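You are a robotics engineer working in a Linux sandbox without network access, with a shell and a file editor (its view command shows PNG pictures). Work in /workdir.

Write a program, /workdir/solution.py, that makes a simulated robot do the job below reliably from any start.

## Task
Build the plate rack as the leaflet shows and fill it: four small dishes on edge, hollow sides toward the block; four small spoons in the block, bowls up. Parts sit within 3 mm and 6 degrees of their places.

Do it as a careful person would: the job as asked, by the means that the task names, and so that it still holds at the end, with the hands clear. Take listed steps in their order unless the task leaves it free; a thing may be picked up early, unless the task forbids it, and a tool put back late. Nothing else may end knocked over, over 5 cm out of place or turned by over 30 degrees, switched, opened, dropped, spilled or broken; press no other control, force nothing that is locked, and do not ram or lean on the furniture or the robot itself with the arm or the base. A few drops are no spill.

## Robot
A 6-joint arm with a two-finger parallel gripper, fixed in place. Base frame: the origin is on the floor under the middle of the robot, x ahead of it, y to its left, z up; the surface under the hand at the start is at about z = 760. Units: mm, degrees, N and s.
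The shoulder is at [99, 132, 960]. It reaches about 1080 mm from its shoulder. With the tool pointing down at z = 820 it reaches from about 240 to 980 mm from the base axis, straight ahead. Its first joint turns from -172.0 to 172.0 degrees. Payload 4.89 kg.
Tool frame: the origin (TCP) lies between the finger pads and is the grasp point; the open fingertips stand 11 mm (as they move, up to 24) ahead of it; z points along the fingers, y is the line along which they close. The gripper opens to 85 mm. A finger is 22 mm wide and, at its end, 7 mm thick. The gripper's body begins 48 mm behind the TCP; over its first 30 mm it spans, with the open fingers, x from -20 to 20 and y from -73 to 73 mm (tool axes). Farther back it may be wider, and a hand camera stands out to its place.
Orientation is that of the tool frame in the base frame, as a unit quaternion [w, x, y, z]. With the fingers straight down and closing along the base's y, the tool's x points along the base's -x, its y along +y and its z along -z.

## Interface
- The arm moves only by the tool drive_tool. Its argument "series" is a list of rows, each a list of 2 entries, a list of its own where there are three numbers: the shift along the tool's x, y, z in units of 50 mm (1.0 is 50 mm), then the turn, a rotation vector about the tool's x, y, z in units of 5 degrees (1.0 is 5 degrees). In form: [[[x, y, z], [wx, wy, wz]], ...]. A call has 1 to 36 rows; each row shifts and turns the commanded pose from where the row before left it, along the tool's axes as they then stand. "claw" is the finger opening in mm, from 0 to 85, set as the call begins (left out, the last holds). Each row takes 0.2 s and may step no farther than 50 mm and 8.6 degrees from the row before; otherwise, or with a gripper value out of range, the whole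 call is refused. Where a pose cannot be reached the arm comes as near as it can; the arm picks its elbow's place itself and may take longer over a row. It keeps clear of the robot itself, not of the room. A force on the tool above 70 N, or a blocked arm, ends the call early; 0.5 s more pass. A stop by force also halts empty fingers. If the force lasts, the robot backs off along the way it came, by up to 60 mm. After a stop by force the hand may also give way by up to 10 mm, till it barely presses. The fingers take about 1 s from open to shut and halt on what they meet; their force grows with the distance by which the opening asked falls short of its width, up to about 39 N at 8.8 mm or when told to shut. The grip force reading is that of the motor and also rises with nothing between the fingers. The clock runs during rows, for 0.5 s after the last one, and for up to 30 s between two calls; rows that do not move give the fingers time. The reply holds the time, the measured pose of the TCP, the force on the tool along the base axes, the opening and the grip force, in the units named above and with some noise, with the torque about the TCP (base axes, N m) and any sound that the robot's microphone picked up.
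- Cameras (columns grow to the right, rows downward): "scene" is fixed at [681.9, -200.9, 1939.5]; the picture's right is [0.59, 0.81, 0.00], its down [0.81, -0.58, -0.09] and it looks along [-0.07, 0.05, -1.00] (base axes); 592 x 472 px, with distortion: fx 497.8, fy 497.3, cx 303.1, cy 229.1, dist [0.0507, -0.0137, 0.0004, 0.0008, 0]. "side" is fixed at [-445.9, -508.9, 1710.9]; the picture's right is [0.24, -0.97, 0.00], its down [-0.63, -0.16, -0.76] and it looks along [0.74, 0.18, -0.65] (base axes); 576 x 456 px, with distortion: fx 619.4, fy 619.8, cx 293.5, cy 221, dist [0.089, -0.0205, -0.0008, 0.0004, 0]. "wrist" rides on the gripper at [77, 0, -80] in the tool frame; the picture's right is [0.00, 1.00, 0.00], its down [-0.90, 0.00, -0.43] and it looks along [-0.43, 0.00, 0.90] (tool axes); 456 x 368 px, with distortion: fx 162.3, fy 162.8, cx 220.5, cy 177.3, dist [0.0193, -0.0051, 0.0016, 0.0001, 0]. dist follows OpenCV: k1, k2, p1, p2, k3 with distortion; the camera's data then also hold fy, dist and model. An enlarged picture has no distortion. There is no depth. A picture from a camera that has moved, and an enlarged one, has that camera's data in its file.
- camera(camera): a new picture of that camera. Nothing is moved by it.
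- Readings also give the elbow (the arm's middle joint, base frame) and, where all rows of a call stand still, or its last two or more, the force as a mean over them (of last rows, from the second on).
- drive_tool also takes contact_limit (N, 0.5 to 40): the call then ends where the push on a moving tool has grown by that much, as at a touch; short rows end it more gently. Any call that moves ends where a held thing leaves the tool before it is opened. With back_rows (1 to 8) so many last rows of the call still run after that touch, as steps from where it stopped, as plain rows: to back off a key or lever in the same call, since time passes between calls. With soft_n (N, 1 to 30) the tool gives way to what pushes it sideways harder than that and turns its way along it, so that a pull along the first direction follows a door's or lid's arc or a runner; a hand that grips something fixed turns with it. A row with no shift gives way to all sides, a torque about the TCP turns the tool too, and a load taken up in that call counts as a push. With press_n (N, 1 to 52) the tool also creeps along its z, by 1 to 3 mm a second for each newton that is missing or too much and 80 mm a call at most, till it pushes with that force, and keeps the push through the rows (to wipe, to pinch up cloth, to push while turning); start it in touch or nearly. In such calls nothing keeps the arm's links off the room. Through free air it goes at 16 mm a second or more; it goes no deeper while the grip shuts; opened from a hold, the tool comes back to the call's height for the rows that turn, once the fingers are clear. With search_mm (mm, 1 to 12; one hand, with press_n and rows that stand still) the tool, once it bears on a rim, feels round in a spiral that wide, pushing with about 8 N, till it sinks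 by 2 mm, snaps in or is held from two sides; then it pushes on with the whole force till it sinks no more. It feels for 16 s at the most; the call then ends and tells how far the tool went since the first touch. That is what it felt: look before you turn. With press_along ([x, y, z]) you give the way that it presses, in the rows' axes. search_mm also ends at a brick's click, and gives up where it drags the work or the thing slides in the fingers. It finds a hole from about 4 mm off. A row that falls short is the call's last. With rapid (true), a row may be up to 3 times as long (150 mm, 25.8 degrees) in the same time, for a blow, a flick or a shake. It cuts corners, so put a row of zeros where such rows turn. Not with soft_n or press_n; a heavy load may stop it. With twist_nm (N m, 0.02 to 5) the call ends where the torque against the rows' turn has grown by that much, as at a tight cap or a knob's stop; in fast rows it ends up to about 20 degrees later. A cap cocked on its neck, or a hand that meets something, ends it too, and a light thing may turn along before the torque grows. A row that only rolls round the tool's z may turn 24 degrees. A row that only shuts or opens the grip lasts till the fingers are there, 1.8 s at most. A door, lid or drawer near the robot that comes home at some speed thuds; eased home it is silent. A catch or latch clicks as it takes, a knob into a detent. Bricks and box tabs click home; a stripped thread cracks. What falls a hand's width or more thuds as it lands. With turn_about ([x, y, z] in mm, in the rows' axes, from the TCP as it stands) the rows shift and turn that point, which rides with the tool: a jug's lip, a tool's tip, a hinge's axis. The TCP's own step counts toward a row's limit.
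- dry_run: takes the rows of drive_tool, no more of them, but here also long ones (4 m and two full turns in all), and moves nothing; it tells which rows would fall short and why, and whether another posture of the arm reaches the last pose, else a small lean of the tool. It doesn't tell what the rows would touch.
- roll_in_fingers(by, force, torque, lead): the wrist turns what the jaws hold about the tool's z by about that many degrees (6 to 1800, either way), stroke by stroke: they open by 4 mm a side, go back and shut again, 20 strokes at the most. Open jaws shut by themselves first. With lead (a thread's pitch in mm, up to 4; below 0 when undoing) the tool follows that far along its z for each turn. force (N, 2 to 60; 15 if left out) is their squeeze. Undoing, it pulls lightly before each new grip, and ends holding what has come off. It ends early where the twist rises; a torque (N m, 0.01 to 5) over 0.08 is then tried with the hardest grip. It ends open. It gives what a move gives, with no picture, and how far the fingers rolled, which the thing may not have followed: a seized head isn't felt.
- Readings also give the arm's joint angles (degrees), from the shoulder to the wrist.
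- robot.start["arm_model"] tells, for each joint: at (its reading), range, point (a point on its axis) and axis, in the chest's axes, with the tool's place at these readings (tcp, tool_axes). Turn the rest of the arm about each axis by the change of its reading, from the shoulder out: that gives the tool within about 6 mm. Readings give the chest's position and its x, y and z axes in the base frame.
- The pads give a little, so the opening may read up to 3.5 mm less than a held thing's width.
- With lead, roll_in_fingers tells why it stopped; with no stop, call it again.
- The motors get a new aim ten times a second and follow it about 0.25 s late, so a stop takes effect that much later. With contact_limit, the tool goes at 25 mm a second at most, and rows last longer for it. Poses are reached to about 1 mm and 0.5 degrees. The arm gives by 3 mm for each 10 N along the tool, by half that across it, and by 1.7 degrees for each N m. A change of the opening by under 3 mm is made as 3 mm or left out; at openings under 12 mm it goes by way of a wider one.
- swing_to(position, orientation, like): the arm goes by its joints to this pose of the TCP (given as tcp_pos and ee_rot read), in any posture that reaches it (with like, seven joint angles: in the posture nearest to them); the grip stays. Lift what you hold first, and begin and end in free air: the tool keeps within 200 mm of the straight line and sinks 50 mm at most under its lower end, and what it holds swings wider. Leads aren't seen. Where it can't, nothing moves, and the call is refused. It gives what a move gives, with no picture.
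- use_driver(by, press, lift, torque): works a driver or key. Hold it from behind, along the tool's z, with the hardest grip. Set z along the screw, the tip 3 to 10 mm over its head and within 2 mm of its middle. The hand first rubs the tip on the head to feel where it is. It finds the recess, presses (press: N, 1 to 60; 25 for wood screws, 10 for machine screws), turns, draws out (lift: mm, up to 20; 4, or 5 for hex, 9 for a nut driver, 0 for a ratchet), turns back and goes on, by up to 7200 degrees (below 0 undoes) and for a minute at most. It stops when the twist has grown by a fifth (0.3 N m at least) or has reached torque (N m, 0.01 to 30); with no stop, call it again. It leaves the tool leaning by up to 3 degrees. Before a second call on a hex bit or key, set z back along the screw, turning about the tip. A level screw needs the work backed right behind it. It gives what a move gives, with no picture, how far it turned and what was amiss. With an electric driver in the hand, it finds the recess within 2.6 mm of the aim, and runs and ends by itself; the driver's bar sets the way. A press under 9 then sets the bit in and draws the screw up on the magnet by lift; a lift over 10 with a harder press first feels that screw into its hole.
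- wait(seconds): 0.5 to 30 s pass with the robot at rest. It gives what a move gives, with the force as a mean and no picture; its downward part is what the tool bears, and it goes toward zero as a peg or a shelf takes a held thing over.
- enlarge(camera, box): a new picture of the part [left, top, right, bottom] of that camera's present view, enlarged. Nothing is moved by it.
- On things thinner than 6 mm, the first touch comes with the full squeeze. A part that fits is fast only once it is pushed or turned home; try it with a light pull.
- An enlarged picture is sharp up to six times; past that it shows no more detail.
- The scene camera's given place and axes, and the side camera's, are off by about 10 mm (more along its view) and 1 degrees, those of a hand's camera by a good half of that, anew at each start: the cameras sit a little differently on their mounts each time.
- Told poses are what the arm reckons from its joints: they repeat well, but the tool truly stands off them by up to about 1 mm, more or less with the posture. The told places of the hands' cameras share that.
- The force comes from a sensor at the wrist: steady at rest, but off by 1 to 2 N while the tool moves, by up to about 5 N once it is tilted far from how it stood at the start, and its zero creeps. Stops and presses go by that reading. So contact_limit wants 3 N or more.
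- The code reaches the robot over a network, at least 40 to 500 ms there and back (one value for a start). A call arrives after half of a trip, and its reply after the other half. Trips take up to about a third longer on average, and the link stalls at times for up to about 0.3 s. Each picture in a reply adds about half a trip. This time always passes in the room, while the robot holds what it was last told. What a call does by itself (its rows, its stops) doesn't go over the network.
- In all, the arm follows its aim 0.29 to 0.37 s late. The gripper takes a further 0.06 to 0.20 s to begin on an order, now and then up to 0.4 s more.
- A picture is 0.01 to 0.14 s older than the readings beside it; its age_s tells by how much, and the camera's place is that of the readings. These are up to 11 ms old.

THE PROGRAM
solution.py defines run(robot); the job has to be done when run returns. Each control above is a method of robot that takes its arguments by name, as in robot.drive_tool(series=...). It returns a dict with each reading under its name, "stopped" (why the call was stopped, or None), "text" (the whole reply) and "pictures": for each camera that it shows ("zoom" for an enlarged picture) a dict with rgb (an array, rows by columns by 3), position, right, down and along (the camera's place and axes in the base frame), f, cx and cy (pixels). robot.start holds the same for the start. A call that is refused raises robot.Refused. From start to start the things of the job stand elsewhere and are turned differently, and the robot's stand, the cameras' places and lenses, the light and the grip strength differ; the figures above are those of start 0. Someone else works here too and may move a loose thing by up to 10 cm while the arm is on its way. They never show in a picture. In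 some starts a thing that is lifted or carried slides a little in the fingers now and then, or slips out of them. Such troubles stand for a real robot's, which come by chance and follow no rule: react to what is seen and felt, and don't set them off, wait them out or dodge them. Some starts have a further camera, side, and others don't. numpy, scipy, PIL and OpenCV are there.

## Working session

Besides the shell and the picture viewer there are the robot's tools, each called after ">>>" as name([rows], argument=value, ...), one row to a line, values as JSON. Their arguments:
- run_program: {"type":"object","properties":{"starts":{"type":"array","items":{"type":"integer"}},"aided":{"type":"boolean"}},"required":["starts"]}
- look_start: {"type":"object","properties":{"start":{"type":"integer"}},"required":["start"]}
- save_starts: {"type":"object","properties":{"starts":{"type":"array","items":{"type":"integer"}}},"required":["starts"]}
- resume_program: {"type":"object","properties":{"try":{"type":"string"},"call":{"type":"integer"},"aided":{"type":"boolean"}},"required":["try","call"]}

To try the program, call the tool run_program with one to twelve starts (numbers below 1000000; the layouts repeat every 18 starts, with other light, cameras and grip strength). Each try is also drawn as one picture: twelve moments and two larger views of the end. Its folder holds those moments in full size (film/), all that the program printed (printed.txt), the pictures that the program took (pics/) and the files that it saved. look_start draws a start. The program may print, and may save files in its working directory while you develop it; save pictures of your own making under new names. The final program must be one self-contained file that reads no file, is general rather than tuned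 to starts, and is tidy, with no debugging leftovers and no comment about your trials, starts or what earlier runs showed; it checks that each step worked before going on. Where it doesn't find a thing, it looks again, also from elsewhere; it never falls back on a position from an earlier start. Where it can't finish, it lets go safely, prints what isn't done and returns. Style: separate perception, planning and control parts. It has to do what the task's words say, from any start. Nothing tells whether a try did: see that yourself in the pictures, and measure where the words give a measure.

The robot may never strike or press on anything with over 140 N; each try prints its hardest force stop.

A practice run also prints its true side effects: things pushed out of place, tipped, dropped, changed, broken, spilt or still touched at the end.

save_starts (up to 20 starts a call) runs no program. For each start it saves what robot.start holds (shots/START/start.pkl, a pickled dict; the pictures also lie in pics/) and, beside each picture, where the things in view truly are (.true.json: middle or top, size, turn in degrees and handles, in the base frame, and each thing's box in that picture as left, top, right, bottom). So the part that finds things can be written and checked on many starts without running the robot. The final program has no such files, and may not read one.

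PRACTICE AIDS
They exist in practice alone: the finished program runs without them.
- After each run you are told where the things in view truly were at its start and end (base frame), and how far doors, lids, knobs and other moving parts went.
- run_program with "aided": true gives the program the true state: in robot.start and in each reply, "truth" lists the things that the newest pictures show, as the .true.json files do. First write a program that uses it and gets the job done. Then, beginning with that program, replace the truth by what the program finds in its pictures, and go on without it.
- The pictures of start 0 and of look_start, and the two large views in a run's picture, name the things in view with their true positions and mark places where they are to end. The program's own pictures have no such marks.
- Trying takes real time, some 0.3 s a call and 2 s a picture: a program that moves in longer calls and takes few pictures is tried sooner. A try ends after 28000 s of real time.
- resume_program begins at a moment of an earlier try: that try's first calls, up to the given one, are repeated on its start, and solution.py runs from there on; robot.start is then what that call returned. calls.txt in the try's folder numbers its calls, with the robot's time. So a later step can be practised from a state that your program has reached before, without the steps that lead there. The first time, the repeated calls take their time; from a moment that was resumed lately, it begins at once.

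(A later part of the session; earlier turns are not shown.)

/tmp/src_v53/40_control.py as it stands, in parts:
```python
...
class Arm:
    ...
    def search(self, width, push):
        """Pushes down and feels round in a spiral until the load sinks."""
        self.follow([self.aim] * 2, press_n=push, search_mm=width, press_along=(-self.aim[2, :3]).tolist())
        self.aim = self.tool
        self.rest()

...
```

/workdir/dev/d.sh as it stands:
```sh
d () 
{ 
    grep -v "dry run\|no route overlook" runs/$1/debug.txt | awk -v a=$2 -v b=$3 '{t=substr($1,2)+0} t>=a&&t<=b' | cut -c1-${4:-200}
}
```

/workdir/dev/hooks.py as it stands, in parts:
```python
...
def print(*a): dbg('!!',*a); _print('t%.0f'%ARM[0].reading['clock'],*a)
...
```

```bash
cd /workdir && cat src/40_control.py; cat runs/059_start146/printed.txt | head -40; source dev/d.sh; d 059_start146 700 900 220
```

```text
# ----------------------------------------------------------------------------------------
# Control: the arm and its camera
# ----------------------------------------------------------------------------------------


class Mishap(Exception):
    """A step did not go as it should."""


class Arm:
    """Moves the tool and keeps track of the pose that it was last told to take."""

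    def __init__(self, robot):
        self.robot, self.reading = robot, robot.start
        self.aim = self.tool

    @property
    def tool(self):
        w, x, y, z = self.reading['ee_rot']
        return pose(Rotation.from_quat([x, y, z, w]).as_matrix(), self.reading['tcp_pos'])

    @property
    def opening(self):
        return self.reading['width']

    def call(self, control, **arguments):
        try:
            return getattr(self.robot, control)(**arguments)
        except self.robot.Refused as refusal:
            raise Mishap(f'{control} was refused: {refusal}') from refusal

    def rows(self, poses):
        steps = [inverse(a) @ b for a, b in zip([self.aim] + poses, poses)]
        return [[(step[:3, 3] / 50).tolist(), (rotation_vector(step) / 5).tolist()] for step in steps]

    def can_follow(self, poses):
        every = len(poses) // 36 + 1
        return 'would fall short' not in self.call('dry_run', series=self.rows(poses[::-every][::-1]))

    def follow(self, poses, **options):
        """Goes through the poses; tells whether nothing stopped the arm."""
        while poses:
            batch, poses = poses[:36], poses[36:]
            self.reading = self.call('drive_tool', series=self.rows(batch), **options)
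            if self.reading['stopped']:
                self.aim = self.tool
                return False
            self.aim = batch[-1]
        return True

    def travel(self, poses, step=48, **options):
        """A long move through free air; tells whether the arm arrived."""
        for _ in range(3):
            rows = lines([self.aim] + poses, step, 8)
            if not self.follow(rows + rows[-1:], **options):
                raise Mishap(f'the arm was stopped: {self.reading["stopped"]}')
            distance, angle = apart(self.tool, poses[-1])
            if distance < 4 and angle < 2:
                self.aim = blend(self.aim, self.tool, 0.4)
                return True
            self.aim, poses = self.tool, poses[-1:]
        return False

    def move(self, goal, step=20, **options):
        return self.follow(line(self.aim, goal, step, step / 4), **options)

    def creep(self, goal, near=1.5, push=8):
        """Feels its way toward the goal; tells whether it came that near to it."""
        for force in (4, push):
            arrived = self.move(goal, 3, contact_limit=force)
            if arrived or apart(self.tool, goal)[0] < near:
                break
        self.rest()
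        return apart(self.tool, goal)[0] < near + arrived

    def search(self, width, push):
        """Pushes down and feels round in a spiral until the load sinks."""
        self.follow([self.aim] * 2, press_n=push, search_mm=width, press_along=(-self.aim[2, :3]).tolist())
        self.aim = self.tool
        self.rest()

    def settle(self, goal, points, tolerance=0.5):
        """Corrects the pose until these points of the tool are where the goal has them."""
        for _ in range(5):
            if np.linalg.norm(apply(goal, points) - apply(self.tool, points), axis=1).max() < tolerance:
                break
            self.aim = blend(self.aim, self.tool, 0.5)
            self.move(goal, 8)

    def grip(self, opening):
        self.follow([self.aim], claw=opening)
        self.rest()

    def rest(self):
        """Lets the arm come to rest; if it has fallen short, it goes on from where it is."""
        self.follow([self.aim])
        if apart(self.aim, self.tool)[0] > 5:
            self.aim = self.tool


def told_eye(picture):
    return frame(picture['position'], picture['along'], picture['right'])


class Camera:
    """The camera on the hand, and where on the hand it is believed to sit."""

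    def __init__(self, arm):
        self.arm, self.mount, self.offsets = arm, HAND_CAMERA, []
        self.whole = arm.call('camera', camera='wrist')['pictures']['wrist']

    def look(self, points):
        """A new picture with the arm at rest, enlarged to the points."""
        self.arm.rest()
        tool = self.arm.tool
        whole = View(self.whole, tool @ self.mount)
        pixels = whole.project(points)
        low = np.clip(pixels.min(0) - 3, 0, whole.size - 40)
        high = np.clip(pixels.max(0) + 3, low + 40, whole.size)
        picture = self.arm.call('enlarge', camera='wrist', box=np.r_[low, high].tolist())['pictures']['zoom']
        exact = told_eye(picture) @ inverse(HAND_CAMERA)
        self.offsets.append(tool[:3, 3] - exact[:3, 3])
        exact = shift(np.mean(self.offsets[-12:], axis=0)) @ exact
        return View(picture, exact @ self.mount, exact, self.arm.opening)


class Pilot:
    """Takes the tool along free routes, with its load: a thing whose pose is given in the tool's axes."""

    def __init__(self, arm, bench):
        self.arm, self.bench, self.load = arm, bench, None
        self.kinematics = Kinematics(arm.robot.start)

    @property
    def planner(self):
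        return Planner(self.kinematics, self.bench.solids(), self.load)

    def extras(self, opening=None):
        """The balls that cover the fingers, as they are and at another opening."""
        return np.concatenate([fingers(width) for width in (self.arm.opening, opening) if width is not None])

    def go(self, goal, opening=None):
        """Tells whether there was a route that took the tool to the goal."""
        options = {'step': 20} if self.load else {} if opening is None else {'claw': opening}
        for poses in itertools.islice(self.planner.routes(self.arm.aim, goal, self.extras(opening)), 4):
            if self.arm.can_follow(poses):
                return self.arm.travel(poses, **options)
        return False

    def reaches(self, goal):
        """Tells whether the robot itself finds that the tool can come down to the goal."""
        over = shift(0, 0, 100) @ goal
        return self.arm.can_follow(self.planner.path(self.arm.aim, over, -np.inf, 0) + [goal])

    def withdraw(self, goal):
        """Goes straight toward the goal for as long as the arm itself has room."""
        clearance = Planner(self.kinematics, self.bench.solids()).clearance
        self.arm.follow(list(itertools.takewhile(lambda tool: clearance(tool) > -25, line(self.arm.aim, goal, 9, 2))))

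    def rise(self):
        self.withdraw(self.planner.lifted(self.arm.aim, min(self.bench.table + 300, self.arm.aim[2, 3] + 130)))
t793 Block: the base has moved.
t815 Block: the base was not found again.
t832 Block: the base was not found again.
t850 Block: the base was not found again.
t867 Block: the base was not found again.
t884 Block: the base was not found again.
t901 Block: the base was not found again.
t919 Block: the base was not found again.
t936 Block: the base was not found again.
t953 Block: the base was not found again.
t970 Block: the base was not found again.
t987 Block: the base was not found again.
t1004 Block: the base was not found again.
t1022 Block: the base was not found again.
t1039 Block: the base was not found again.
t1064 Not done, since a block could not be set in. Not on the rack: 1 x block, 4 x dish, 4 x spoon.
t704   creep True [ 0.46 -0.33  0.06] F [0.0, 0.1, 0.0]
t708 grip 0 [ 266.9 -337.8  823.9] F [0.05, -0.04, 0.67] w 39.9 g 27.4  
t712   load [88] q0.62 [ 0.9   0.05 -0.11] [-0.   -0.58 -0.05]
t712 == deliver block w 39.9 
t718   fit fit_rack 128 [89] q0.61 n90 [-0.29 -0.12  0.  ] [0.   0.   0.05]
t720   load [90] q0.68 [-0.52  0.1  -0.03] [0.02 0.31 0.06]
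t722   creep True [ 0.32 -1.28  0.2 ] F [0.4, 0.3, -1.6]
t725   creep True [ 0.52 -1.28 -0.  ] F [0.6, 0.1, -1.0]
t734   creep False [ 0.32  0.32 13.8 ] F [0.1, -0.4, -1.8]
t753   search [ 3.   0.1 -8.1]
t756   fit fit_rack 128 [91] q0.61 n92 [ 0.67 -2.79  0.  ] [ 0.    0.   -0.95]
t757   load [92] q0.61 [ 0.03 -0.02  2.1 ] [  0.01 -10.94   0.  ]
t763   creep True [ 0.45 -0.63 -2.7 ] F [-0.2, 0.4, -1.5]
t766   creep True [-0.05 -0.23 -2.2 ] F [0.4, -0.1, -1.7]
t772   creep False [ 0.45 -0.23 14.3 ] F [0.2, 0.2, -1.3]
t790   search [ 1.3  0.7 -8. ]
t793   fit fit_rack 128 [93] q0.46 n101 [-0.28 -0.14  0.  ] [ 0.    0.   -0.66]
t793 !! Block: the base has moved.
t793 == recover block w 39.9 #6
t799   load [94] q0.52 [-1.41 -0.06  1.58] [  0.01 -10.27  -0.03]
t815 !! Block: the base was not found again.
t815 == recover block w 39.9 #7
t819   load [98] q0.55 [-0.14  0.08  0.2 ] [0.02 0.4  0.  ]
t832 !! Block: the base was not found again.
t832 == recover block w 39.9 #8
t836   load [102] q0.58 [-0.17 -0.06  0.1 ] [-0.    0.14 -0.01]
t850 !! Block: the base was not found again.
t850 == recover block w 39.9 #9
t854   load [106] q0.56 [0.09 0.08 0.46] [0.02 0.54 0.01]
t867 !! Block: the base was not found again.
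t867 == recover block w 39.9 #10
t871   load [110] q0.56 [-0.22 -0.07  0.14] [-0.01  0.19 -0.01]
t884 !! Block: the base was not found again.
t884 == recover block w 39.9 #11
t888   load [114] q0.56 [-0.05  0.12 -0.16] [0.03 0.03 0.01]
```

```bash
cd /workdir && python3 dev/tools.py 059_start146 1.0 88 89 90 91 92 93 94 95 96 97; source dev/d.sh; d 059_start146 640 712 220
```

```text
t640   creep False [ 0.86 -0.14 16.83] F [0.3, -1.1, -0.9]
t647   search [ -0.7   1.5 -14.4]
t648   fit load_stays 76 [81] q0.57 n40 [-0.08 -0.16 -0.05] [-0.15  0.14  0.05]
t648 == release divider w 5.7 
t651 grip 14 [ 535.3 -196.3  899. ] F [0.6, -1.01, -0.81] w 14.1 g 0.1  
t654   fit fit_rack 128 [82] q0.80 n118 [-0.38  0.14  0.  ] [ 0.    0.   -0.03]
t674   review divider [83, 84] xxxxx 0.54 0.51 0.48 0.52 0.54
t674 == pick block w 14.1 #5
t686   fit inspect block [85, 86] q0.93 n256 [ 1. -0.  0.] [-2.  0.  0.] [ 266. -337.  828.] tilt 1
t692 == take block w 57.9  merit 26 direct z [ 0.  0. -1.] at [ 0.  0. -4.]
t694   fit confirm block [87] q0.78 n92 [ 0.61 -0.45  0.14] [-0.   -0.03 -0.18]
t704   creep True [ 0.46 -0.33  0.06] F [0.0, 0.1, 0.0]
t708 grip 0 [ 266.9 -337.8  823.9] F [0.05, -0.04, 0.67] w 39.9 g 27.4  
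t712   load [88] q0.62 [ 0.9   0.05 -0.11] [-0.   -0.58 -0.05]
t712 == deliver block w 39.9 
```

View /workdir/pics/a.png

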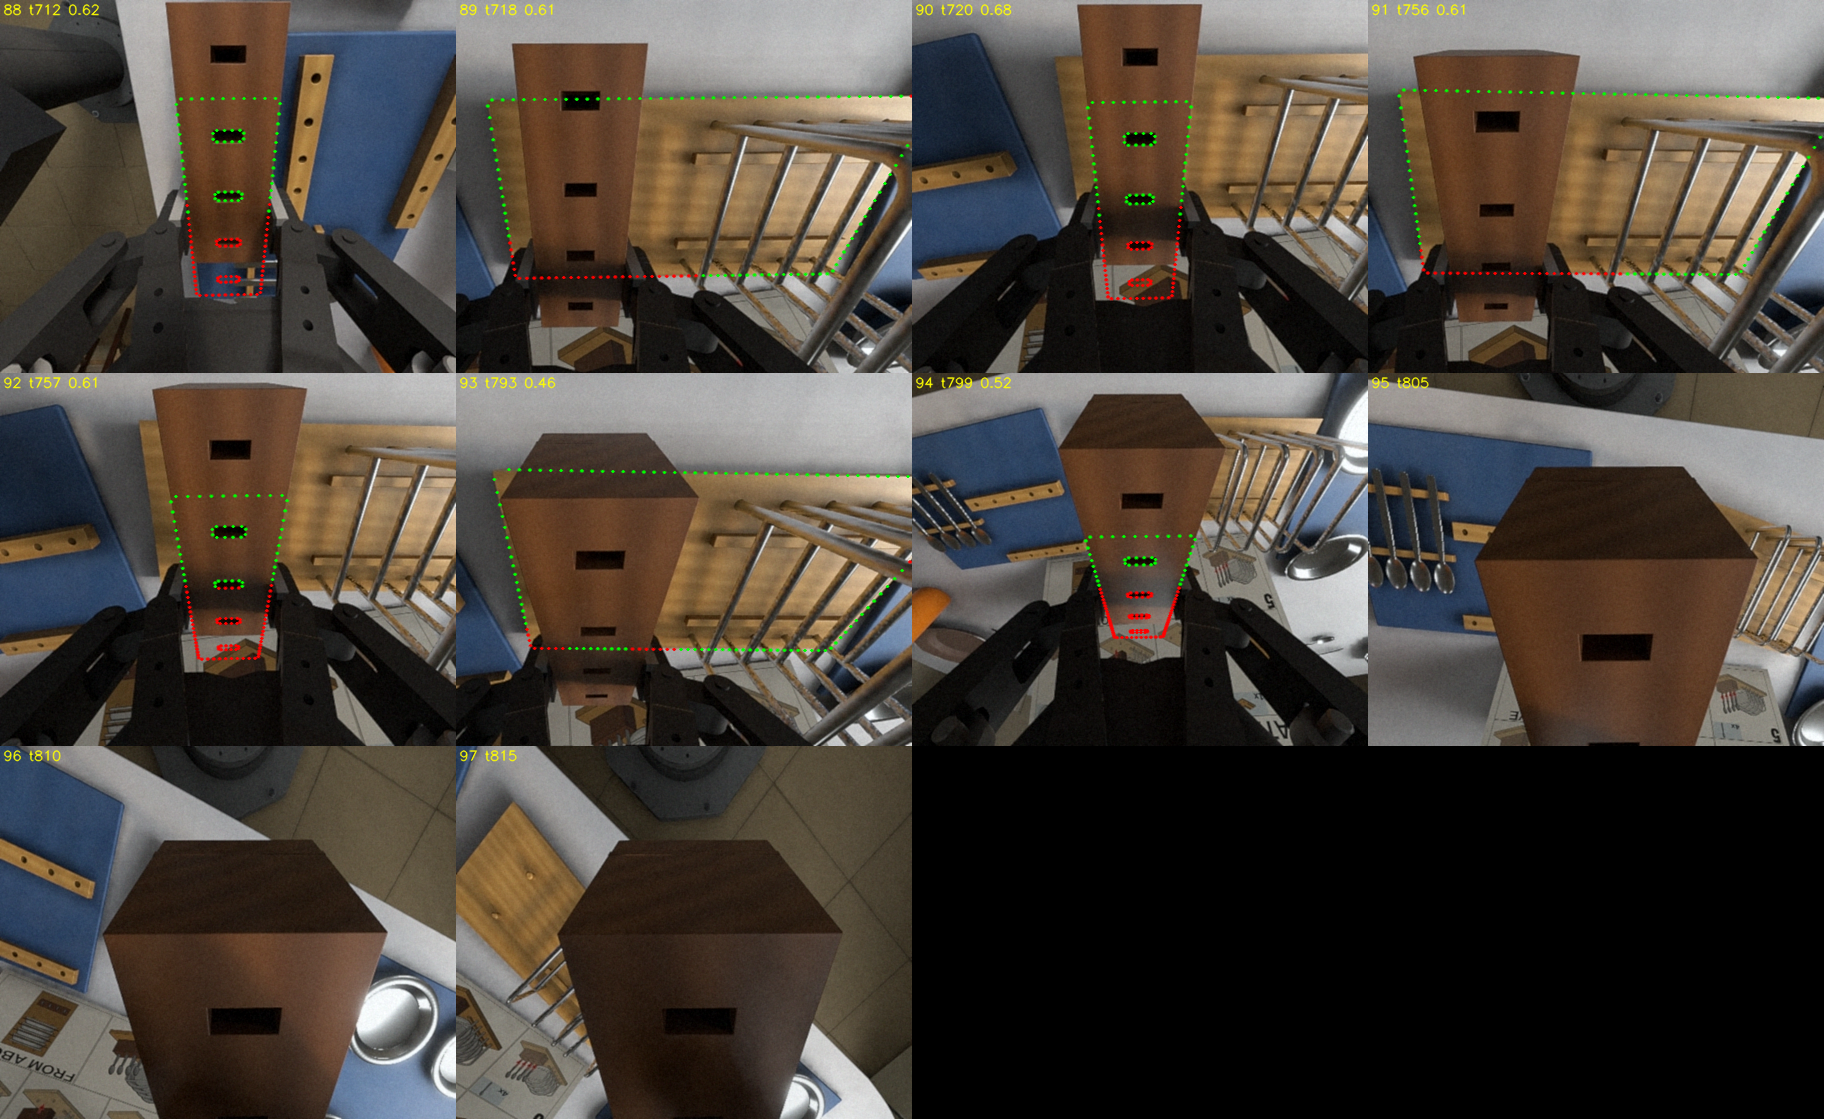

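```bash
cd /workdir && python3 dev/tools.py 059_start146 1.3 85 86 87 88; grep -n "" runs/059_start146/calls.txt | awk '{print}' | grep -E "\b(68[5-9]|69[0-9]|70[0-9]|71[0-3])\.[0-9]" | cut -c1-200 | head -40
```

```text
446:446 685.3 s drive_tool
447:447 686.4 s drive_tool
448:448 686.5 s enlarge
449:449 687.0 s dry_run
450:450 687.3 s dry_run
451:451 692.5 s drive_tool
452:452 693.6 s drive_tool
453:453 693.8 s enlarge
454:454 695.3 s drive_tool
455:455 696.4 s drive_tool
456:456 697.4 s drive_tool
457:457 698.5 s drive_tool
458:458 699.5 s drive_tool
459:459 700.6 s drive_tool
460:460 703.0 s drive_tool
461:461 704.1 s drive_tool
462:462 706.4 s drive_tool
463:463 707.5 s drive_tool
464:464 709.5 s drive_tool
465:465 710.6 s drive_tool
466:466 711.6 s drive_tool
467:467 711.8 s enlarge
468:468 712.2 s dry_run
```

View /workdir/pics/a.png

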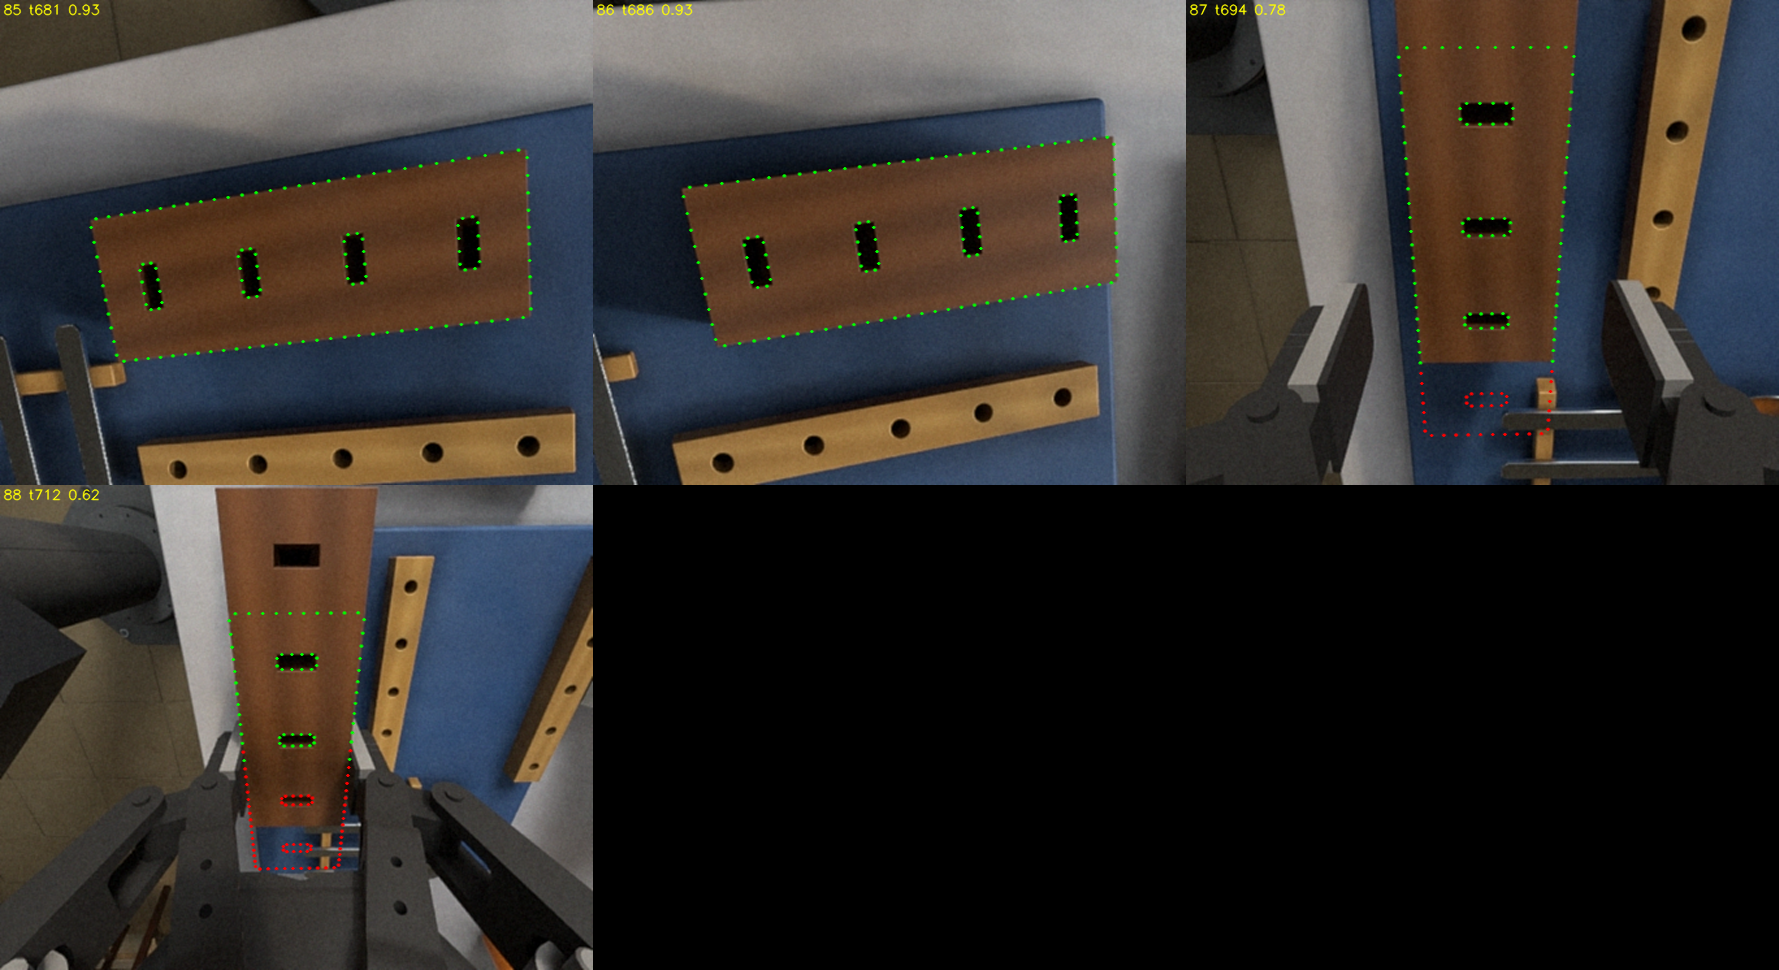

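```bash
cd /workdir && cat runs/059_start141/printed.txt | head -30; source dev/d.sh; t=$(head -1 runs/059_start141/printed.txt | sed 's/^t\([0-9]*\).*/\1/'); d 059_start141 $((t-50)) $((t+520)) 200
```

```text
t752 Dish: it is not seen to sit well in the fingers.
t955 Dish: it is not in the fingers as it should be.
t1154 Dish: the arm was stopped: stopped in row 30: the held thing left the tool; the commanded pose is now the measured one.
t1329 Dish: the fingers met something beside it.
t1508 Dish: the fingers met something beside it.
t1695 Dish: the fingers met something beside it.
t1878 Dish: the fingers met something beside it.
t2065 Dish: the fingers met something beside it.
t2255 Dish: the fingers met something beside it.
t2436 Dish: the fingers met something beside it.
t2615 Dish: the fingers met something beside it.
t2798 Dish: the fingers met something beside it.
t2978 Dish: the fingers met something beside it.
t3162 Dish: the fingers met something beside it.
t3356 Dish: it is not seen to sit well in the fingers.
t3384 Not done, since a dish could not be set in. Not on the rack: 4 x dish, 4 x spoon.
t714   review block [93, 94] x 0.84
t714 == pick dish w 60.5 #6
t728   fit inspect dish [95, 96] q0.85 n180 [ 1. -0. -0.] [ 1.  2. -0.] [789. -44. 786.] tilt 1
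t732 == take dish w 16.5  merit 21 direct z [ 0.08 -0.74 -0.67] at [-8. 76. 10.]
t733   fit confirm dish [97] q0.89 n76 [-0.68  0.51 -0.37] [-0.49 -0.49  0.  ]
t738   creep True [-0.16 -0.08 -0.55] F [0.1, 0.3, 1.1]
t741 grip 7.5 [782.2  32.4 796.9] F [-1.43, 1.48, 6.0] w 9.5 g 19.1  
t744 grip 4.4 [781.7  31.2 811. ] F [0.05, 0.23, 1.23] w 4.5 g 21.3  
t748 grip 0 [782.3  31.8 825.8] F [0.34, 0.08, 0.88] w 3.6 g 21.5  
t752   load [98] q0.26 [ 0.05 -0.09  0.02] [-0.26 -0.11  1.12]
t752 !! Dish: it is not seen to sit well in the fingers.
t752 == recover dish w 2.5 #7
t759   load [99] q0.29 [-0.05  0.11  0.11] [-0.12 -0.02 -1.28]
t776   stop {} [781.2  31.5 795.4] F [-0.62, 1.3, 3.74] w 0.0 g 5.4 stopped in row 1: the held thing left the tool; th 
t776   creep True [-0.2 -0.6  0. ] F [-0.3, 0.3, 1.5]
t778 grip 12.5 [781.2  31.5 795.5] F [-0.31, 0.09, 1.35] w 12.9 g 0.0  
t802   fit fit_rack 256 [103] q0.66 n256 [-0.57  0.07  0.  ] [ 0.    0.   -0.01]
t802   fit fit_rack 256 [104] q0.57 n256 [-0.08  0.39  0.  ] [0.   0.   0.05]
t830   review dish [105, 106] ---- 0.28 0.24 0.37 0.30
t893   stock 7s dis 0.79(906,73,784) dis 0.76(906,-161,784) spo 0.81(330,-521,779) spo 0.80(352,-499,779) spo 0.80(307,-544,779) dis 0.72(1071,-59,782) spo 0.78(285,-567,779) dis 0.81(796,-60,784) dis
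t893 == pick dish w 85.1 #8
t918   fit inspect dish* [121, 122, 123, 124] q0.31 n350 [12.  5. -2.] [ 0. -3. -0.] [ 511. -134.  815.] tilt 83
t927   fit inspect dish [125, 126] q0.86 n180 [1. 0. 1.] [0. 3. 0.] [797. -61. 786.] tilt 1
t934 == take dish w 16.0  merit 20 direct z [ 0.5  -0.55 -0.67] at [-51.  57.  10.]
t934   fit confirm dish [127] q0.96 n77 [-0.87  0.27 -0.32] [-0.35 -1.03 -0.  ]
t941   creep True [ 0.55 -0.22 -0.05] F [-1.1, -0.2, 0.8]
t943 grip 7.5 [746.9  -3.9 796.9] F [-0.94, -0.13, 2.39] w 10.9 g 17.8  
t947 grip 4.4 [747.1  -4.2 811.7] F [-0.58, -0.1, 1.28] w 8.4 g 18.2  
t951 grip 0 [746.5  -3.6 826.9] F [-0.85, -0.09, 1.83] w 6.4 g 21.2  
t955   stop {} [746.9  -4.  920.6] F [-1.2, 0.3, -0.1] w 0.0 g 2.7 stopped in row 5: the held thing left the tool; th 
t955 !! Dish: it is not in the fingers as it should be.
t955 == recover dish w 0.0 #9
t958 grip 10 [747.   -4.1 920.5] F [-0.9, -0.01, -0.15] w 10.1 g 0.1  
t987   fit fit_rack 256 [131] q0.66 n256 [-0.44  0.13  0.  ] [0.   0.   0.02]
t987   fit fit_rack 256 [132] q0.57 n256 [-0.03  0.42  0.  ] [0.   0.   0.05]
t1015   review dish [133, 134] ---- 0.12 0.24 0.35 0.31
t1078   stock 7s dis 0.79(906,73,784) dis 0.76(905,-161,784) spo 0.80(330,-521,779) spo 0.80(352,-499,779) spo 0.79(307,-544,779) dis 0.71(1071,-59,782) spo 0.77(285,-567,778) dis* 0.79(779,-41,784) d
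t1078 == pick dish w 85.1 #10
t1103   fit inspect dish* [149, 150, 151, 152] q0.30 n349 [ 0. 10. -3.] [ 0. -2. -0.] [ 494. -153.  828.] tilt 84
t1121   fit inspect dish* [153, 154, 155, 156] q0.81 n360 [0. 1. 1.] [-2.  1. -0.] [780. -41. 786.] tilt 1
t1125 == take dish w 16.5  merit 21 direct z [ 0.68 -0.3  -0.67] at [-70.  31.  10.]
t1126   fit confirm dish [157] q0.79 n76 [-0.81 -0.02 -0.53] [ 0.33 -0.83  0.  ]
t1132   creep True [0.48 0.1  0.31] F [0.3, 0.5, 1.6]
t1134 grip 7.5 [792.   34.3 797.2] F [-0.11, 1.03, 4.24] w 9.2 g 18.1  
t1138 grip 4.4 [792.7  33.7 811.1] F [0.08, 0.54, 2.67] w 6.4 g 23.9  
t1142 grip 0 [792.3  33.4 826. ] F [0.15, 0.08, 2.12] w 5.3 g 22.4  
t1146   load [158] q0.59 [-0.09 -0.19  0.28] [0.11 0.23 2.66]
t1146 == deliver dish w 2.0 
t1154   stop {} [ 664.2 -207.7 1068.5] F [-0.7, 0.2, 0.8] w 0.0 g 5.3 stopped in row 30: the held thing left the tool; t 
t1154 !! Dish: the arm was stopped: stopped in row 30: the held thing left the tool; the commanded pose is now the measured one.
t1154 == recover dish w 0.0 #11
t1177   fit fit_rack 256 [162] q0.69 n256 [-0.31  0.23  0.  ] [ 0.    0.   -0.04]
t1177   fit fit_rack 256 [163] q0.52 n256 [-0.36  0.41  0.  ] [0.   0.   0.02]
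t1206   review dish [164, 165] ---- 0.18 0.31 0.31 0.37
t1269   stock 7s dis 0.79(906,72,784) dis 0.77(905,-161,784) spo 0.82(330,-521,779) spo 0.81(307,-544,779) spo 0.81(352,-499,779) dis 0.72(1070,-59,782) spo 0.79(285,-567,778) dis* 0.71(740,-34,769) d
t1269 == pick dish w 85.1 #12
```

```bash
cd /workdir && source dev/d.sh; d 059_start141 1269 1700 200 | grep -v "fit_rack\|review"; d 059_start141 3100 3400 200 | grep -v "fit_rack\|review"; python3 dev/tools.py 059_start141 1.0 97 98 99 127 157 158 180 181 182 183 184 185
```

```text
t1269   stock 7s dis 0.79(906,72,784) dis 0.77(905,-161,784) spo 0.82(330,-521,779) spo 0.81(307,-544,779) spo 0.81(352,-499,779) dis 0.72(1070,-59,782) spo 0.79(285,-567,778) dis* 0.71(740,-34,769) d
t1269 == pick dish w 85.1 #12
t1295   fit inspect dish* [180, 181, 182, 183] q0.36 n348 [-2. -0.  2.] [ 0.  2. -0.] [ 400. -421.  837.] tilt 90
t1314   fit inspect dish* [184, 185, 186, 187] q0.69 n360 [1. 1. 0.] [-0.  0.  0.] [741. -34. 769.] tilt 1
t1322 == take dish w 16.0  merit 4 direct z [ 0.37 -0.64 -0.67] at [-38.  66.  10.]
t1323   fit confirm dish [188] q0.61 n75 [-0.86 -0.02 -1.01] [-0.07 -0.21  0.  ]
t1329   creep False [-5.04  1.69  5.76] F [-0.7, -0.7, 3.1]
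t1329 !! Dish: the fingers met something beside it.
t1329 == recover dish w 15.7 #13
t1332 grip 25.7 [662.  -12.3 786.2] F [-0.12, -0.98, 3.25] w 26.0 g 0.1  
t1453   stock 7s dis 0.80(906,73,784) dis 0.77(906,-161,784) spo 0.81(307,-544,778) spo 0.81(352,-499,778) dis 0.73(1071,-59,782) spo 0.80(330,-521,778) dis* 0.72(740,-34,769) spo 0.78(285,-567,778) d
t1453 == pick dish w 85.1 #14
t1477   fit inspect dish* [210, 211, 212, 213] q0.71 n360 [-4.  6. -9.] [-11. -15.  -0.] [741. -34. 769.] tilt 1
t1493   fit inspect dish* [214, 215, 216, 217] q0.68 n360 [-0.  0. -0.] [-0.  0.  0.] [741. -34. 769.] tilt 1
t1500 == take dish w 15.7  merit 5 direct z [-0.08  0.74 -0.67] at [  8. -76.  10.]
t1501   fit confirm dish [218] q0.60 n77 [ 1.   -0.77 -0.56] [ 0.65  0.4  -0.  ]
t1508   creep False [-3.91  2.47  5.38] F [0.1, -0.8, 2.4]
t1508 !! Dish: the fingers met something beside it.
t1508 == recover dish w 15.1 #15
t1511 grip 25.1 [668.5   2.2 786. ] F [-0.43, -1.16, 3.19] w 25.5 g 0.1  
t1632   stock 8s dis 0.79(906,72,784) dis 0.77(905,-161,784) spo 0.81(330,-521,779) spo 0.80(352,-499,779) spo 0.80(307,-544,779) dis 0.72(1071,-59,782) dis* 0.70(740,-34,769) spo 0.77(285,-567,778) d
t1632 == pick dish w 85.1 #16
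t1658   fit inspect dish* [240, 241, 242, 243] q0.30 n349 [ 1.  3. -2.] [ 0. -2. -0.] [ 497. -149.  828.] tilt 84
t1675   fit inspect dish* [244, 245, 246, 247] q0.69 n360 [-1. -0.  0.] [-0. -0. -0.] [741. -34. 769.] tilt 1
t1683 == take dish w 16.0  merit 4 direct z [-0.37  0.64 -0.67] at [ 38. -66.  10.]
t1684   fit confirm dish [248] q0.55 n76 [ 0.72 -0.42 -1.41] [ 0.02  0.27 -0.  ]
t1695   creep False [-5.95  0.41  5.58] F [-1.1, -1.2, 1.2]
t1695 !! Dish: the fingers met something beside it.
t1695 == recover dish w 16.0 #17
t1698 grip 26 [658.8 -30.8 787.6] F [-0.66, -1.06, 3.28] w 26.0 g 0.1  
t3104   stock 8s dis 0.78(906,71,784) dis 0.78(906,-162,784) spo 0.81(307,-544,779) spo 0.81(330,-521,779) spo 0.80(353,-499,779) dis 0.72(1071,-59,782) dis* 0.71(741,-36,769) spo 0.78(285,-567,778) d
t3104 == pick dish w 85.1 #32
t3130   fit inspect dish* [480, 481, 482, 483] q0.31 n350 [11.  4. -2.] [ 0. -2.  0.] [ 498. -146.  816.] tilt 83
t3147   fit inspect dish* [484, 485, 486, 487] q0.70 n360 [-1. -0. -0.] [-0. -0.  0.] [741. -36. 769.] tilt 1
t3154 == take dish w 16.5  merit 1 direct z [-0.6   0.44 -0.67] at [ 62. -45.  10.]
t3155   fit confirm dish [488] q0.64 n74 [ 0.43 -0.45 -0.01] [ 0.57  0.57 -0.  ]
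t3162   creep False [-3.53 -2.04  5.14] F [-1.3, -1.4, 4.9]
t3162 !! Dish: the fingers met something beside it.
t3162 == recover dish w 16.0 #33
t3165 grip 26 [666.8 -66.  786. ] F [-0.81, -1.44, 4.71] w 26.3 g 0.2  
t3288   stock 9s dis 0.79(906,71,784) dis 0.78(906,-162,784) spo 0.80(307,-544,779) spo 0.80(330,-521,779) spo 0.79(352,-499,779) dis* 0.72(741,-35,769) dis 0.71(1071,-59,782) spo 0.77(285,-567,778) d
t3288 == pick dish w 85.1 #34
t3314   fit inspect dish* [510, 511, 512, 513] q0.32 n349 [14.  7. -2.] [ 0. -3.  0.] [ 510. -134.  815.] tilt 83
t3331   fit inspect dish* [514, 515, 516, 517] q0.69 n360 [-1.  1.  0.] [-2. -1.  0.] [743. -36. 769.] tilt 3
t3339 == take dish w 15.7  merit -2 direct z [-0.23  0.71 -0.67] at [ 24. -73.  10.]
t3340   fit confirm dish [518] q0.49 n76 [ 0.84 -0.29 -0.78] [0.41 0.36 0.  ]
t3346   creep True [-1.22  0.43  2.7 ] F [-2.0, -0.8, 4.4]
t3349 grip 7.5 [667.9 -16.5 784.9] F [-2.13, -1.01, 1.5] w 6.7 g 0.3  
t3351 grip 0 [667.8 -16.4 785. ] F [-1.9, -1.08, 2.19] w 4.5 g 21.5  
t3356   load [519] q0.03 [0.   0.   0.01] [ 0.    0.   -0.12]
t3356 !! Dish: it is not seen to sit well in the fingers.
t3373   stop {'contact_limit': 4} [667.5 -16.3 801.1] F [-1.9, -1.0, 2.0] w 0.0 g 20.2 stopped in row 4: the held thing left the tool; th 
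t3376   creep True [ 0.2 -0.1 -0.1] F [-1.9, -1.0, 2.3]
t3378 grip 12.5 [668.3 -17.  786. ] F [-1.81, -0.92, 2.13] w 12.9 g 0.0  
t3384 !! Not done, since a dish could not be set in. Not on the rack: 4 x dish, 4 x spoon.
```

View /workdir/pics/a.png

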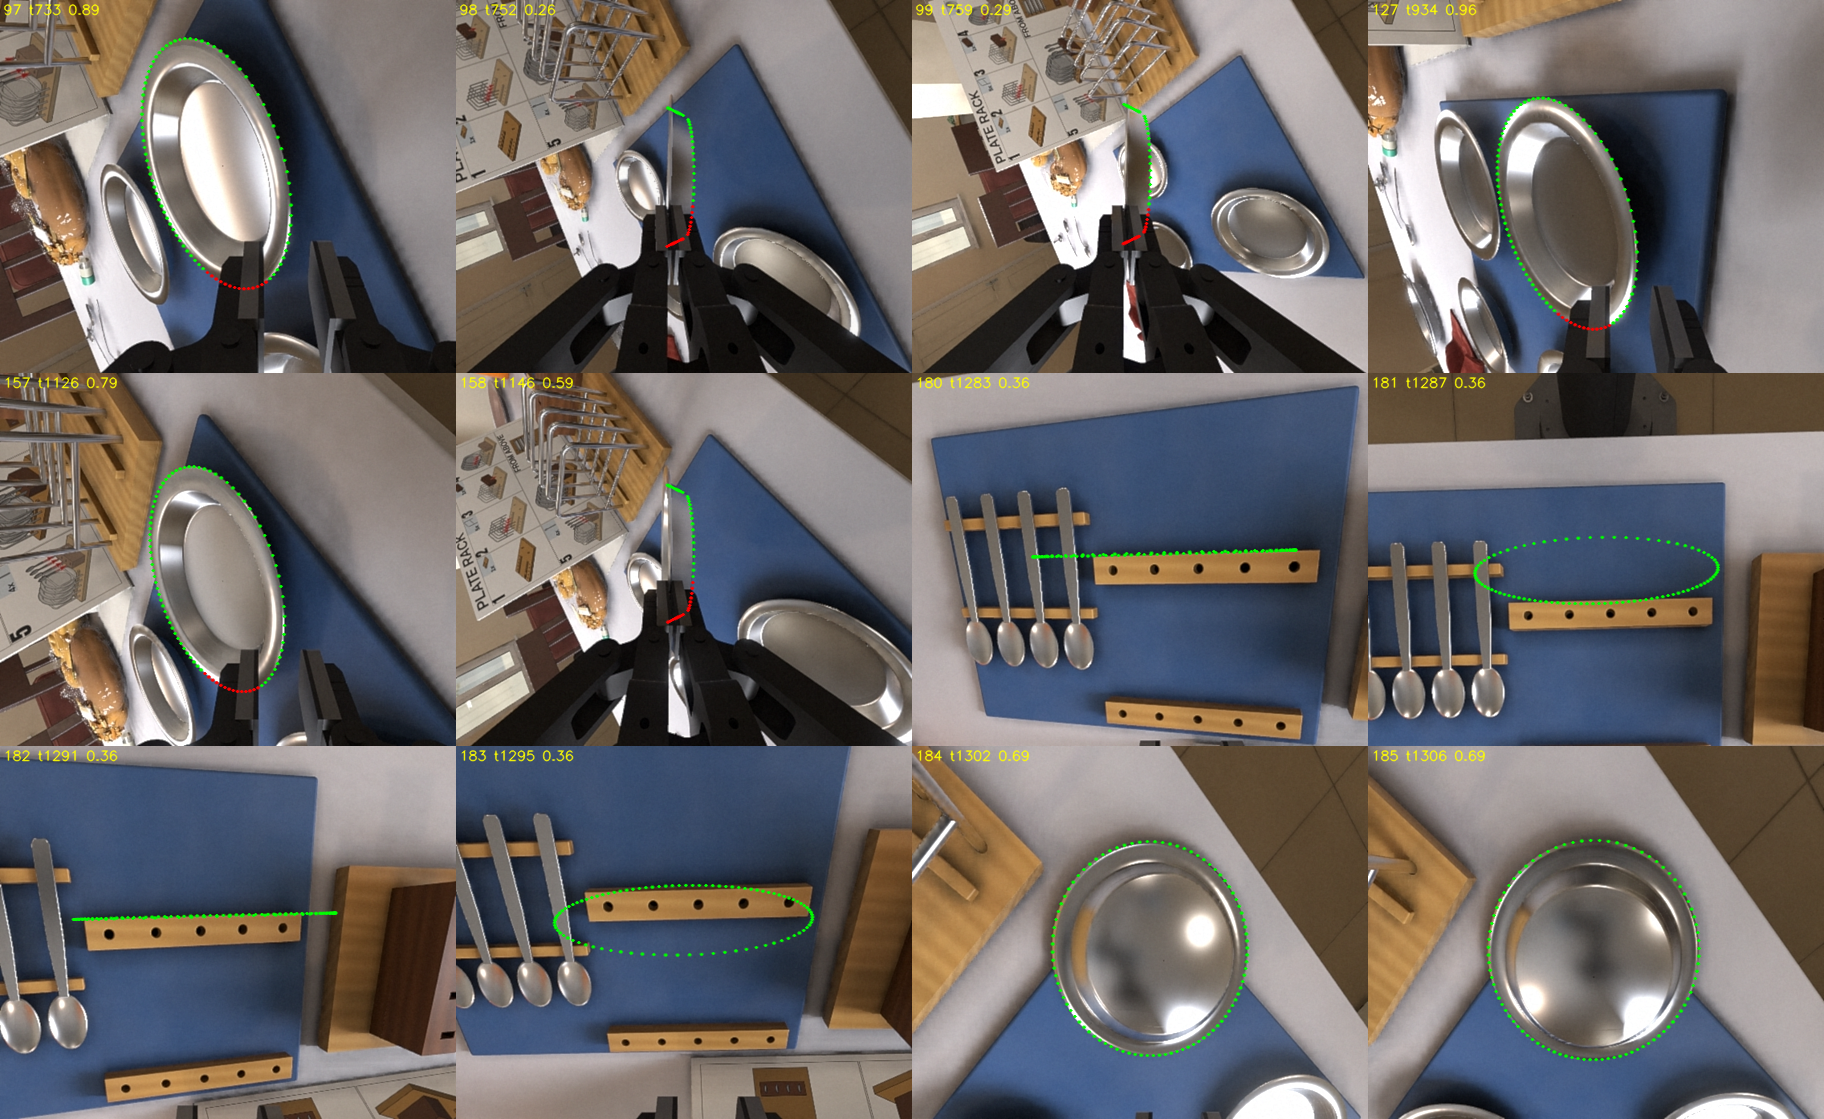

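```bash
cd /workdir && diff <(cat /tmp/src_v52/30_planning.py) src/30_planning.py; cat > dev/dishstat.py <<'E'
import sys,re,glob
for run in sys.argv[1:]:
  for f in sorted(glob.glob(f'runs/{run}_*/debug.txt')):
    L=[l.rstrip() for l in open(f) if 'dry run' not in l and 'no route' not in l]
    for i,l in enumerate(L):
        if '== take dish' in l:
            s=''; z=re.search(r'z \[(.*?)\]',l).group(1).split()[-1]
            for m in L[i+1:i+30]:
                if '== ' in m and 'deliver' not in m and 'release' not in m: break
                if ' creep' in m and 'c[' not in s: s+=' c['+re.search(r'\[(.*?)\]',m).group(1).split()[-1]+'] Fz '+re.search(r'F \[(.*?)\]',m).group(1).split()[-1]
                g=re.search(r'grip ([\d.]+) .* w ([\d.]+) g ([\d.]+)',m)
                if g and float(g[1])<8: s+=f' {g[1]}:{g[2]}/{float(g[3]):.0f}'
                g=re.search(r'load \[\d+\] q([\d.]+) \[(.*?)\] \[(.*?)\]',m)
                if g: s+=f' q{g[1]}({g[3].split()[-1]})'
                if 'deliver' in m: s+=' w'+m.split()[-1]
                if 'release' in m: s+=' OK'; break
                if '!!' in m: s+=' '+m.split('!!')[1][6:60]; break
            print(f.split('/')[1][9:],l.split()[0],z,s)
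E
python3 dev/dishstat.py 059 | grep -v "met something beside"
```

```text
335c335
<         middle, depth = ((RIM + BRIM) * cos + 1.5 * sin) / 2, (90 - tilt) / 10 - BRIM * sin - 0.5
---
>         middle, depth = ((RIM + BRIM) * cos + 1.5 * sin) / 2, (90 - tilt) / 8.5 - BRIM * sin - 0.5
135 t1371 -0.67  c[-0.28] Fz -1.0 7.5:11.2/17 4.4:8.8/16 0:6.8/29 q0.55(0.91) w2.0 q0.53(-0.98) OK
135 t1502 -0.67  c[-0.27] Fz -1.1 7.5:10.9/16 4.4:8.8/20 0:6.8/24 q0.64(-0.39) w2.0 q0.43(2.42) OK
135 t1640 -0.67  c[-0.41] Fz -0.9 7.5:11.2/18 4.4:8.8/21 0:6.8/22 q0.65(0.54) w2.0 q0.43(0.56) OK
135 t1791 -0.67  c[0.35] Fz -0.4 7.5:10.9/17 4.4:8.5/23 0:6.5/18 q0.83(1.02) w2.0 q0.82(0.4) OK
136 t635 -0.67  c[-0.26] Fz 0.1 7.5:10.7/17 4.4:8.4/21 0:6.4/25 q0.41(-0.58) w2.0 q0.66(0.26) OK
136 t732 -0.67  c[-0.4] Fz 0.3 7.5:10.4/16 4.4:8.4/21 0:6.4/24 q0.65(-0.65) w2.0 q0.56(0.18) OK
136 t828 -0.67  c[0.33] Fz 0.1 7.5:10.4/17 4.4:8.1/22 0:4.3/23 q0.75(-0.96) w2.0 q0.73(-0.42) OK
136 t936 -0.67  c[-0.1] Fz -0.1 7.5:11.3/16 4.4:8.7/19 0:6.7/19 q0.57(0.44) w2.0 q0.61(0.09) OK
137 t682 -0.67   it is no longer where it was seen.
137 t841 -0.67  c[-0.54] Fz -1.2 7.5:11.2/17 4.4:8.8/23 0:6.8/32 q0.57(0.69) w2.0 q0.74(-0.35) OK
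137 t944 -0.67  c[-0.25] Fz -1.6 7.5:11.2/17 4.4:8.8/19 0:6.8/26 q0.86(0.9) w2.0 q0.77(-0.32) OK
137 t1069 -0.67  c[-0.28] Fz -1.3 7.5:10.4/18 4.4:8.0/23 0:6.4/18 q0.75(0.8) w2.0 q0.67(0.19) OK
137 t1189 -0.67  c[-0.38] Fz -1.4 7.5:12.0/20 4.4:10.0/19 0:7.2/35 q0.73(0.94) w2.0 q0.69(0.23) OK
138 t1100 -0.67  c[-0.52] Fz -0.5 7.5:11.2/18 4.4:8.7/25 0:6.8/18 q0.70(1.26) w2.1 q0.61(-0.26) OK
138 t1228 -0.67  c[-0.03] Fz 0.2 7.5:11.2/20 4.4:8.7/22 0:6.8/32 q0.26(1.82)  it is not seen to sit well in the fingers.
138 t1384 -0.67  c[-0.28] Fz -0.7 7.5:11.2/20 4.4:8.7/18 0:6.8/26 q0.79(1.33) w2.1 q0.51(-0.26) OK
138 t1516 -0.67  c[0.12] Fz -0.9 7.5:10.4/18 4.4:8.0/21 0:6.5/34 q0.42(0.94) w2.1 q0.74(-0.26) OK
139 t833 -0.67  c[-0.34] Fz 3.8 7.5:11.2/8 0:10.0/16 q0.63(-0.93) w2.4 q0.65(2.94) OK
139 t964 -0.67  c[-0.01] Fz 2.9 7.5:11.2/6 0:10.8/19 q0.62(0.62) w2.0 q0.63(2.7) OK
139 t1080 -0.67  c[-0.06] Fz 3.7 7.5:12.0/8 0:9.6/18 q0.76(-0.38) w2.0 q0.59(2.3) OK
139 t1205 -0.67  c[0.03] Fz 2.4 7.5:11.6/7 0:11.2/22 q0.74(-0.58) w2.0 q0.71(0.18) OK
140 t794 -0.67  c[-0.62] Fz 0.5 7.5:10.8/18 4.4:8.4/18 0:6.9/18 q0.70(0.97) w2.0 q0.72(-0.08) OK
140 t927 -0.67  c[-0.44] Fz 0.8 7.5:11.2/17 4.4:8.8/18 0:6.9/20 q0.72(0.46) w2.0 q0.62(-0.49) OK
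140 t1052 -0.67  c[-0.07] Fz 0.5 7.5:10.4/17 4.4:8.0/20 0:6.4/22 q0.74(-0.06) w2.0 q0.68(-1.21) OK
140 t1197 -0.67  c[-0.06] Fz 0.7 7.5:12.0/19 4.4:9.2/18 0:7.1/20 q0.83(0.4) w2.0 q0.67(0.17) OK
141 t732 -0.67  c[-0.55] Fz 1.1 7.5:9.5/19 4.4:4.5/21 0:3.6/22 q0.26(1.12)  it is not seen to sit well in the fingers.
141 t934 -0.67  c[-0.05] Fz 0.8 7.5:10.9/18 4.4:8.4/18 0:6.4/21  it is not in the fingers as it should be.
141 t1125 -0.67  c[0.31] Fz 1.6 7.5:9.2/18 4.4:6.4/24 0:5.3/22 q0.59(2.66) w2.0  the arm was stopped: stopped in row 30: the held thin
141 t3339 -0.67  c[2.7] Fz 4.4 7.5:6.7/0 0:4.5/22 q0.03(-0.12)  it is not seen to sit well in the fingers.
142 t736 -0.67  c[0.32] Fz 0.7 7.5:10.4/20 4.4:8.4/22 0:6.4/37 q0.55(0.22) w2.0 q0.64(0.46) OK
142 t842 -0.67  c[-0.79] Fz 0.4 7.5:11.2/17 4.4:8.4/23 0:6.4/35 q0.92(1.62) w2.0 q0.71(-0.52) OK
142 t964 -0.67  c[0.19] Fz 0.1 7.5:10.4/19 4.4:8.4/18 0:6.4/29 q0.89(1.52) w2.0 q0.71(-0.5) OK
142 t1087 -0.67  c[-0.37] Fz 0.3 7.5:10.9/21 4.4:8.4/22 0:6.4/34 q0.70(0.23) w2.0 q0.73(-0.37) OK
143 t716 -0.67  c[-0.16] Fz 0.7 7.5:10.1/18 4.4:7.9/19 0:6.1/35 q0.54(0.71) w2.2 q0.61(-2.03) OK
143 t820 -0.67  c[0.19] Fz -0.4 7.5:10.8/19 4.4:8.3/20 0:6.5/34 q0.72(0.76) w2.2 q0.54(-0.5) OK
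143 t922 -0.67  c[-0.43] Fz 0.2 7.5:10.1/21 4.4:7.9/27 0:6.5/22  it is not in the fingers as it should be.
143 t1106 -0.67  c[-0.19] Fz 0.0 7.5:11.2/19 4.4:8.3/30 0:6.8/23 q0.75(0.55) w2.2 q0.56(0.17) OK
143 t1233 -0.67  c[0.16] Fz 0.0 7.5:11.2/18 4.4:8.3/19 0:6.5/29 q0.79(3.09) w2.2  the arm was stopped: stopped in row 20: the held thin
143 t1410 -0.67  c[-0.12] Fz 0.1 7.5:11.5/19 4.4:9.4/29 0:7.2/21 q0.60(1.78) w2.2 q0.55(0.18) OK
144 t1050 -0.67  c[-0.05] Fz 1.4 7.5:10.8/16 4.4:8.4/23 0:6.5/23 q0.54(1.06) w1.9 q0.55(-0.5) OK
144 t1164 -0.67  c[-0.75] Fz 1.8 7.5:11.5/19 4.4:9.6/19 0:7.2/20 q0.52(-0.09) w1.9 q0.61(0.01) OK
144 t1288 -0.67  c[-0.23] Fz 1.5 7.5:10.8/19 4.4:8.4/18 0:6.7/22 q0.69(0.72) w1.9 q0.60(0.12) OK
144 t1421 -0.67  c[0.41] Fz 2.2 7.5:11.3/19 4.4:8.9/19 0:6.7/20 q0.80(0.72) w1.9 q0.47(-0.42) OK
145 t725 -0.67  c[-0.28] Fz -0.3 7.5:11.2/20 4.4:8.8/20 0:6.9/33 q0.70(0.22) w2.0 q0.74(-0.08) OK
145 t832 -0.67  c[-0.39] Fz 0.1 7.5:10.8/21 4.4:8.4/26 0:6.9/18 q0.71(1.65) w2.0 q0.68(-0.83) OK
145 t942 -0.67  c[-0.44] Fz -0.4 7.5:11.2/22 4.4:8.8/23 0:6.4/39  it is not in the fingers as it should be.
145 t1129 -0.67  c[0.15] Fz 0.6 7.5:11.2/20 4.4:8.8/22 0:6.4/37 q0.84(1.59) w2.0 q0.63(-1.72) OK
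145 t1242 -0.67  c[0.38] Fz 0.3 7.5:11.2/19 4.4:8.4/21 0:6.4/36 q0.85(0.96) w2.0 q0.63(-1.94) OK
```

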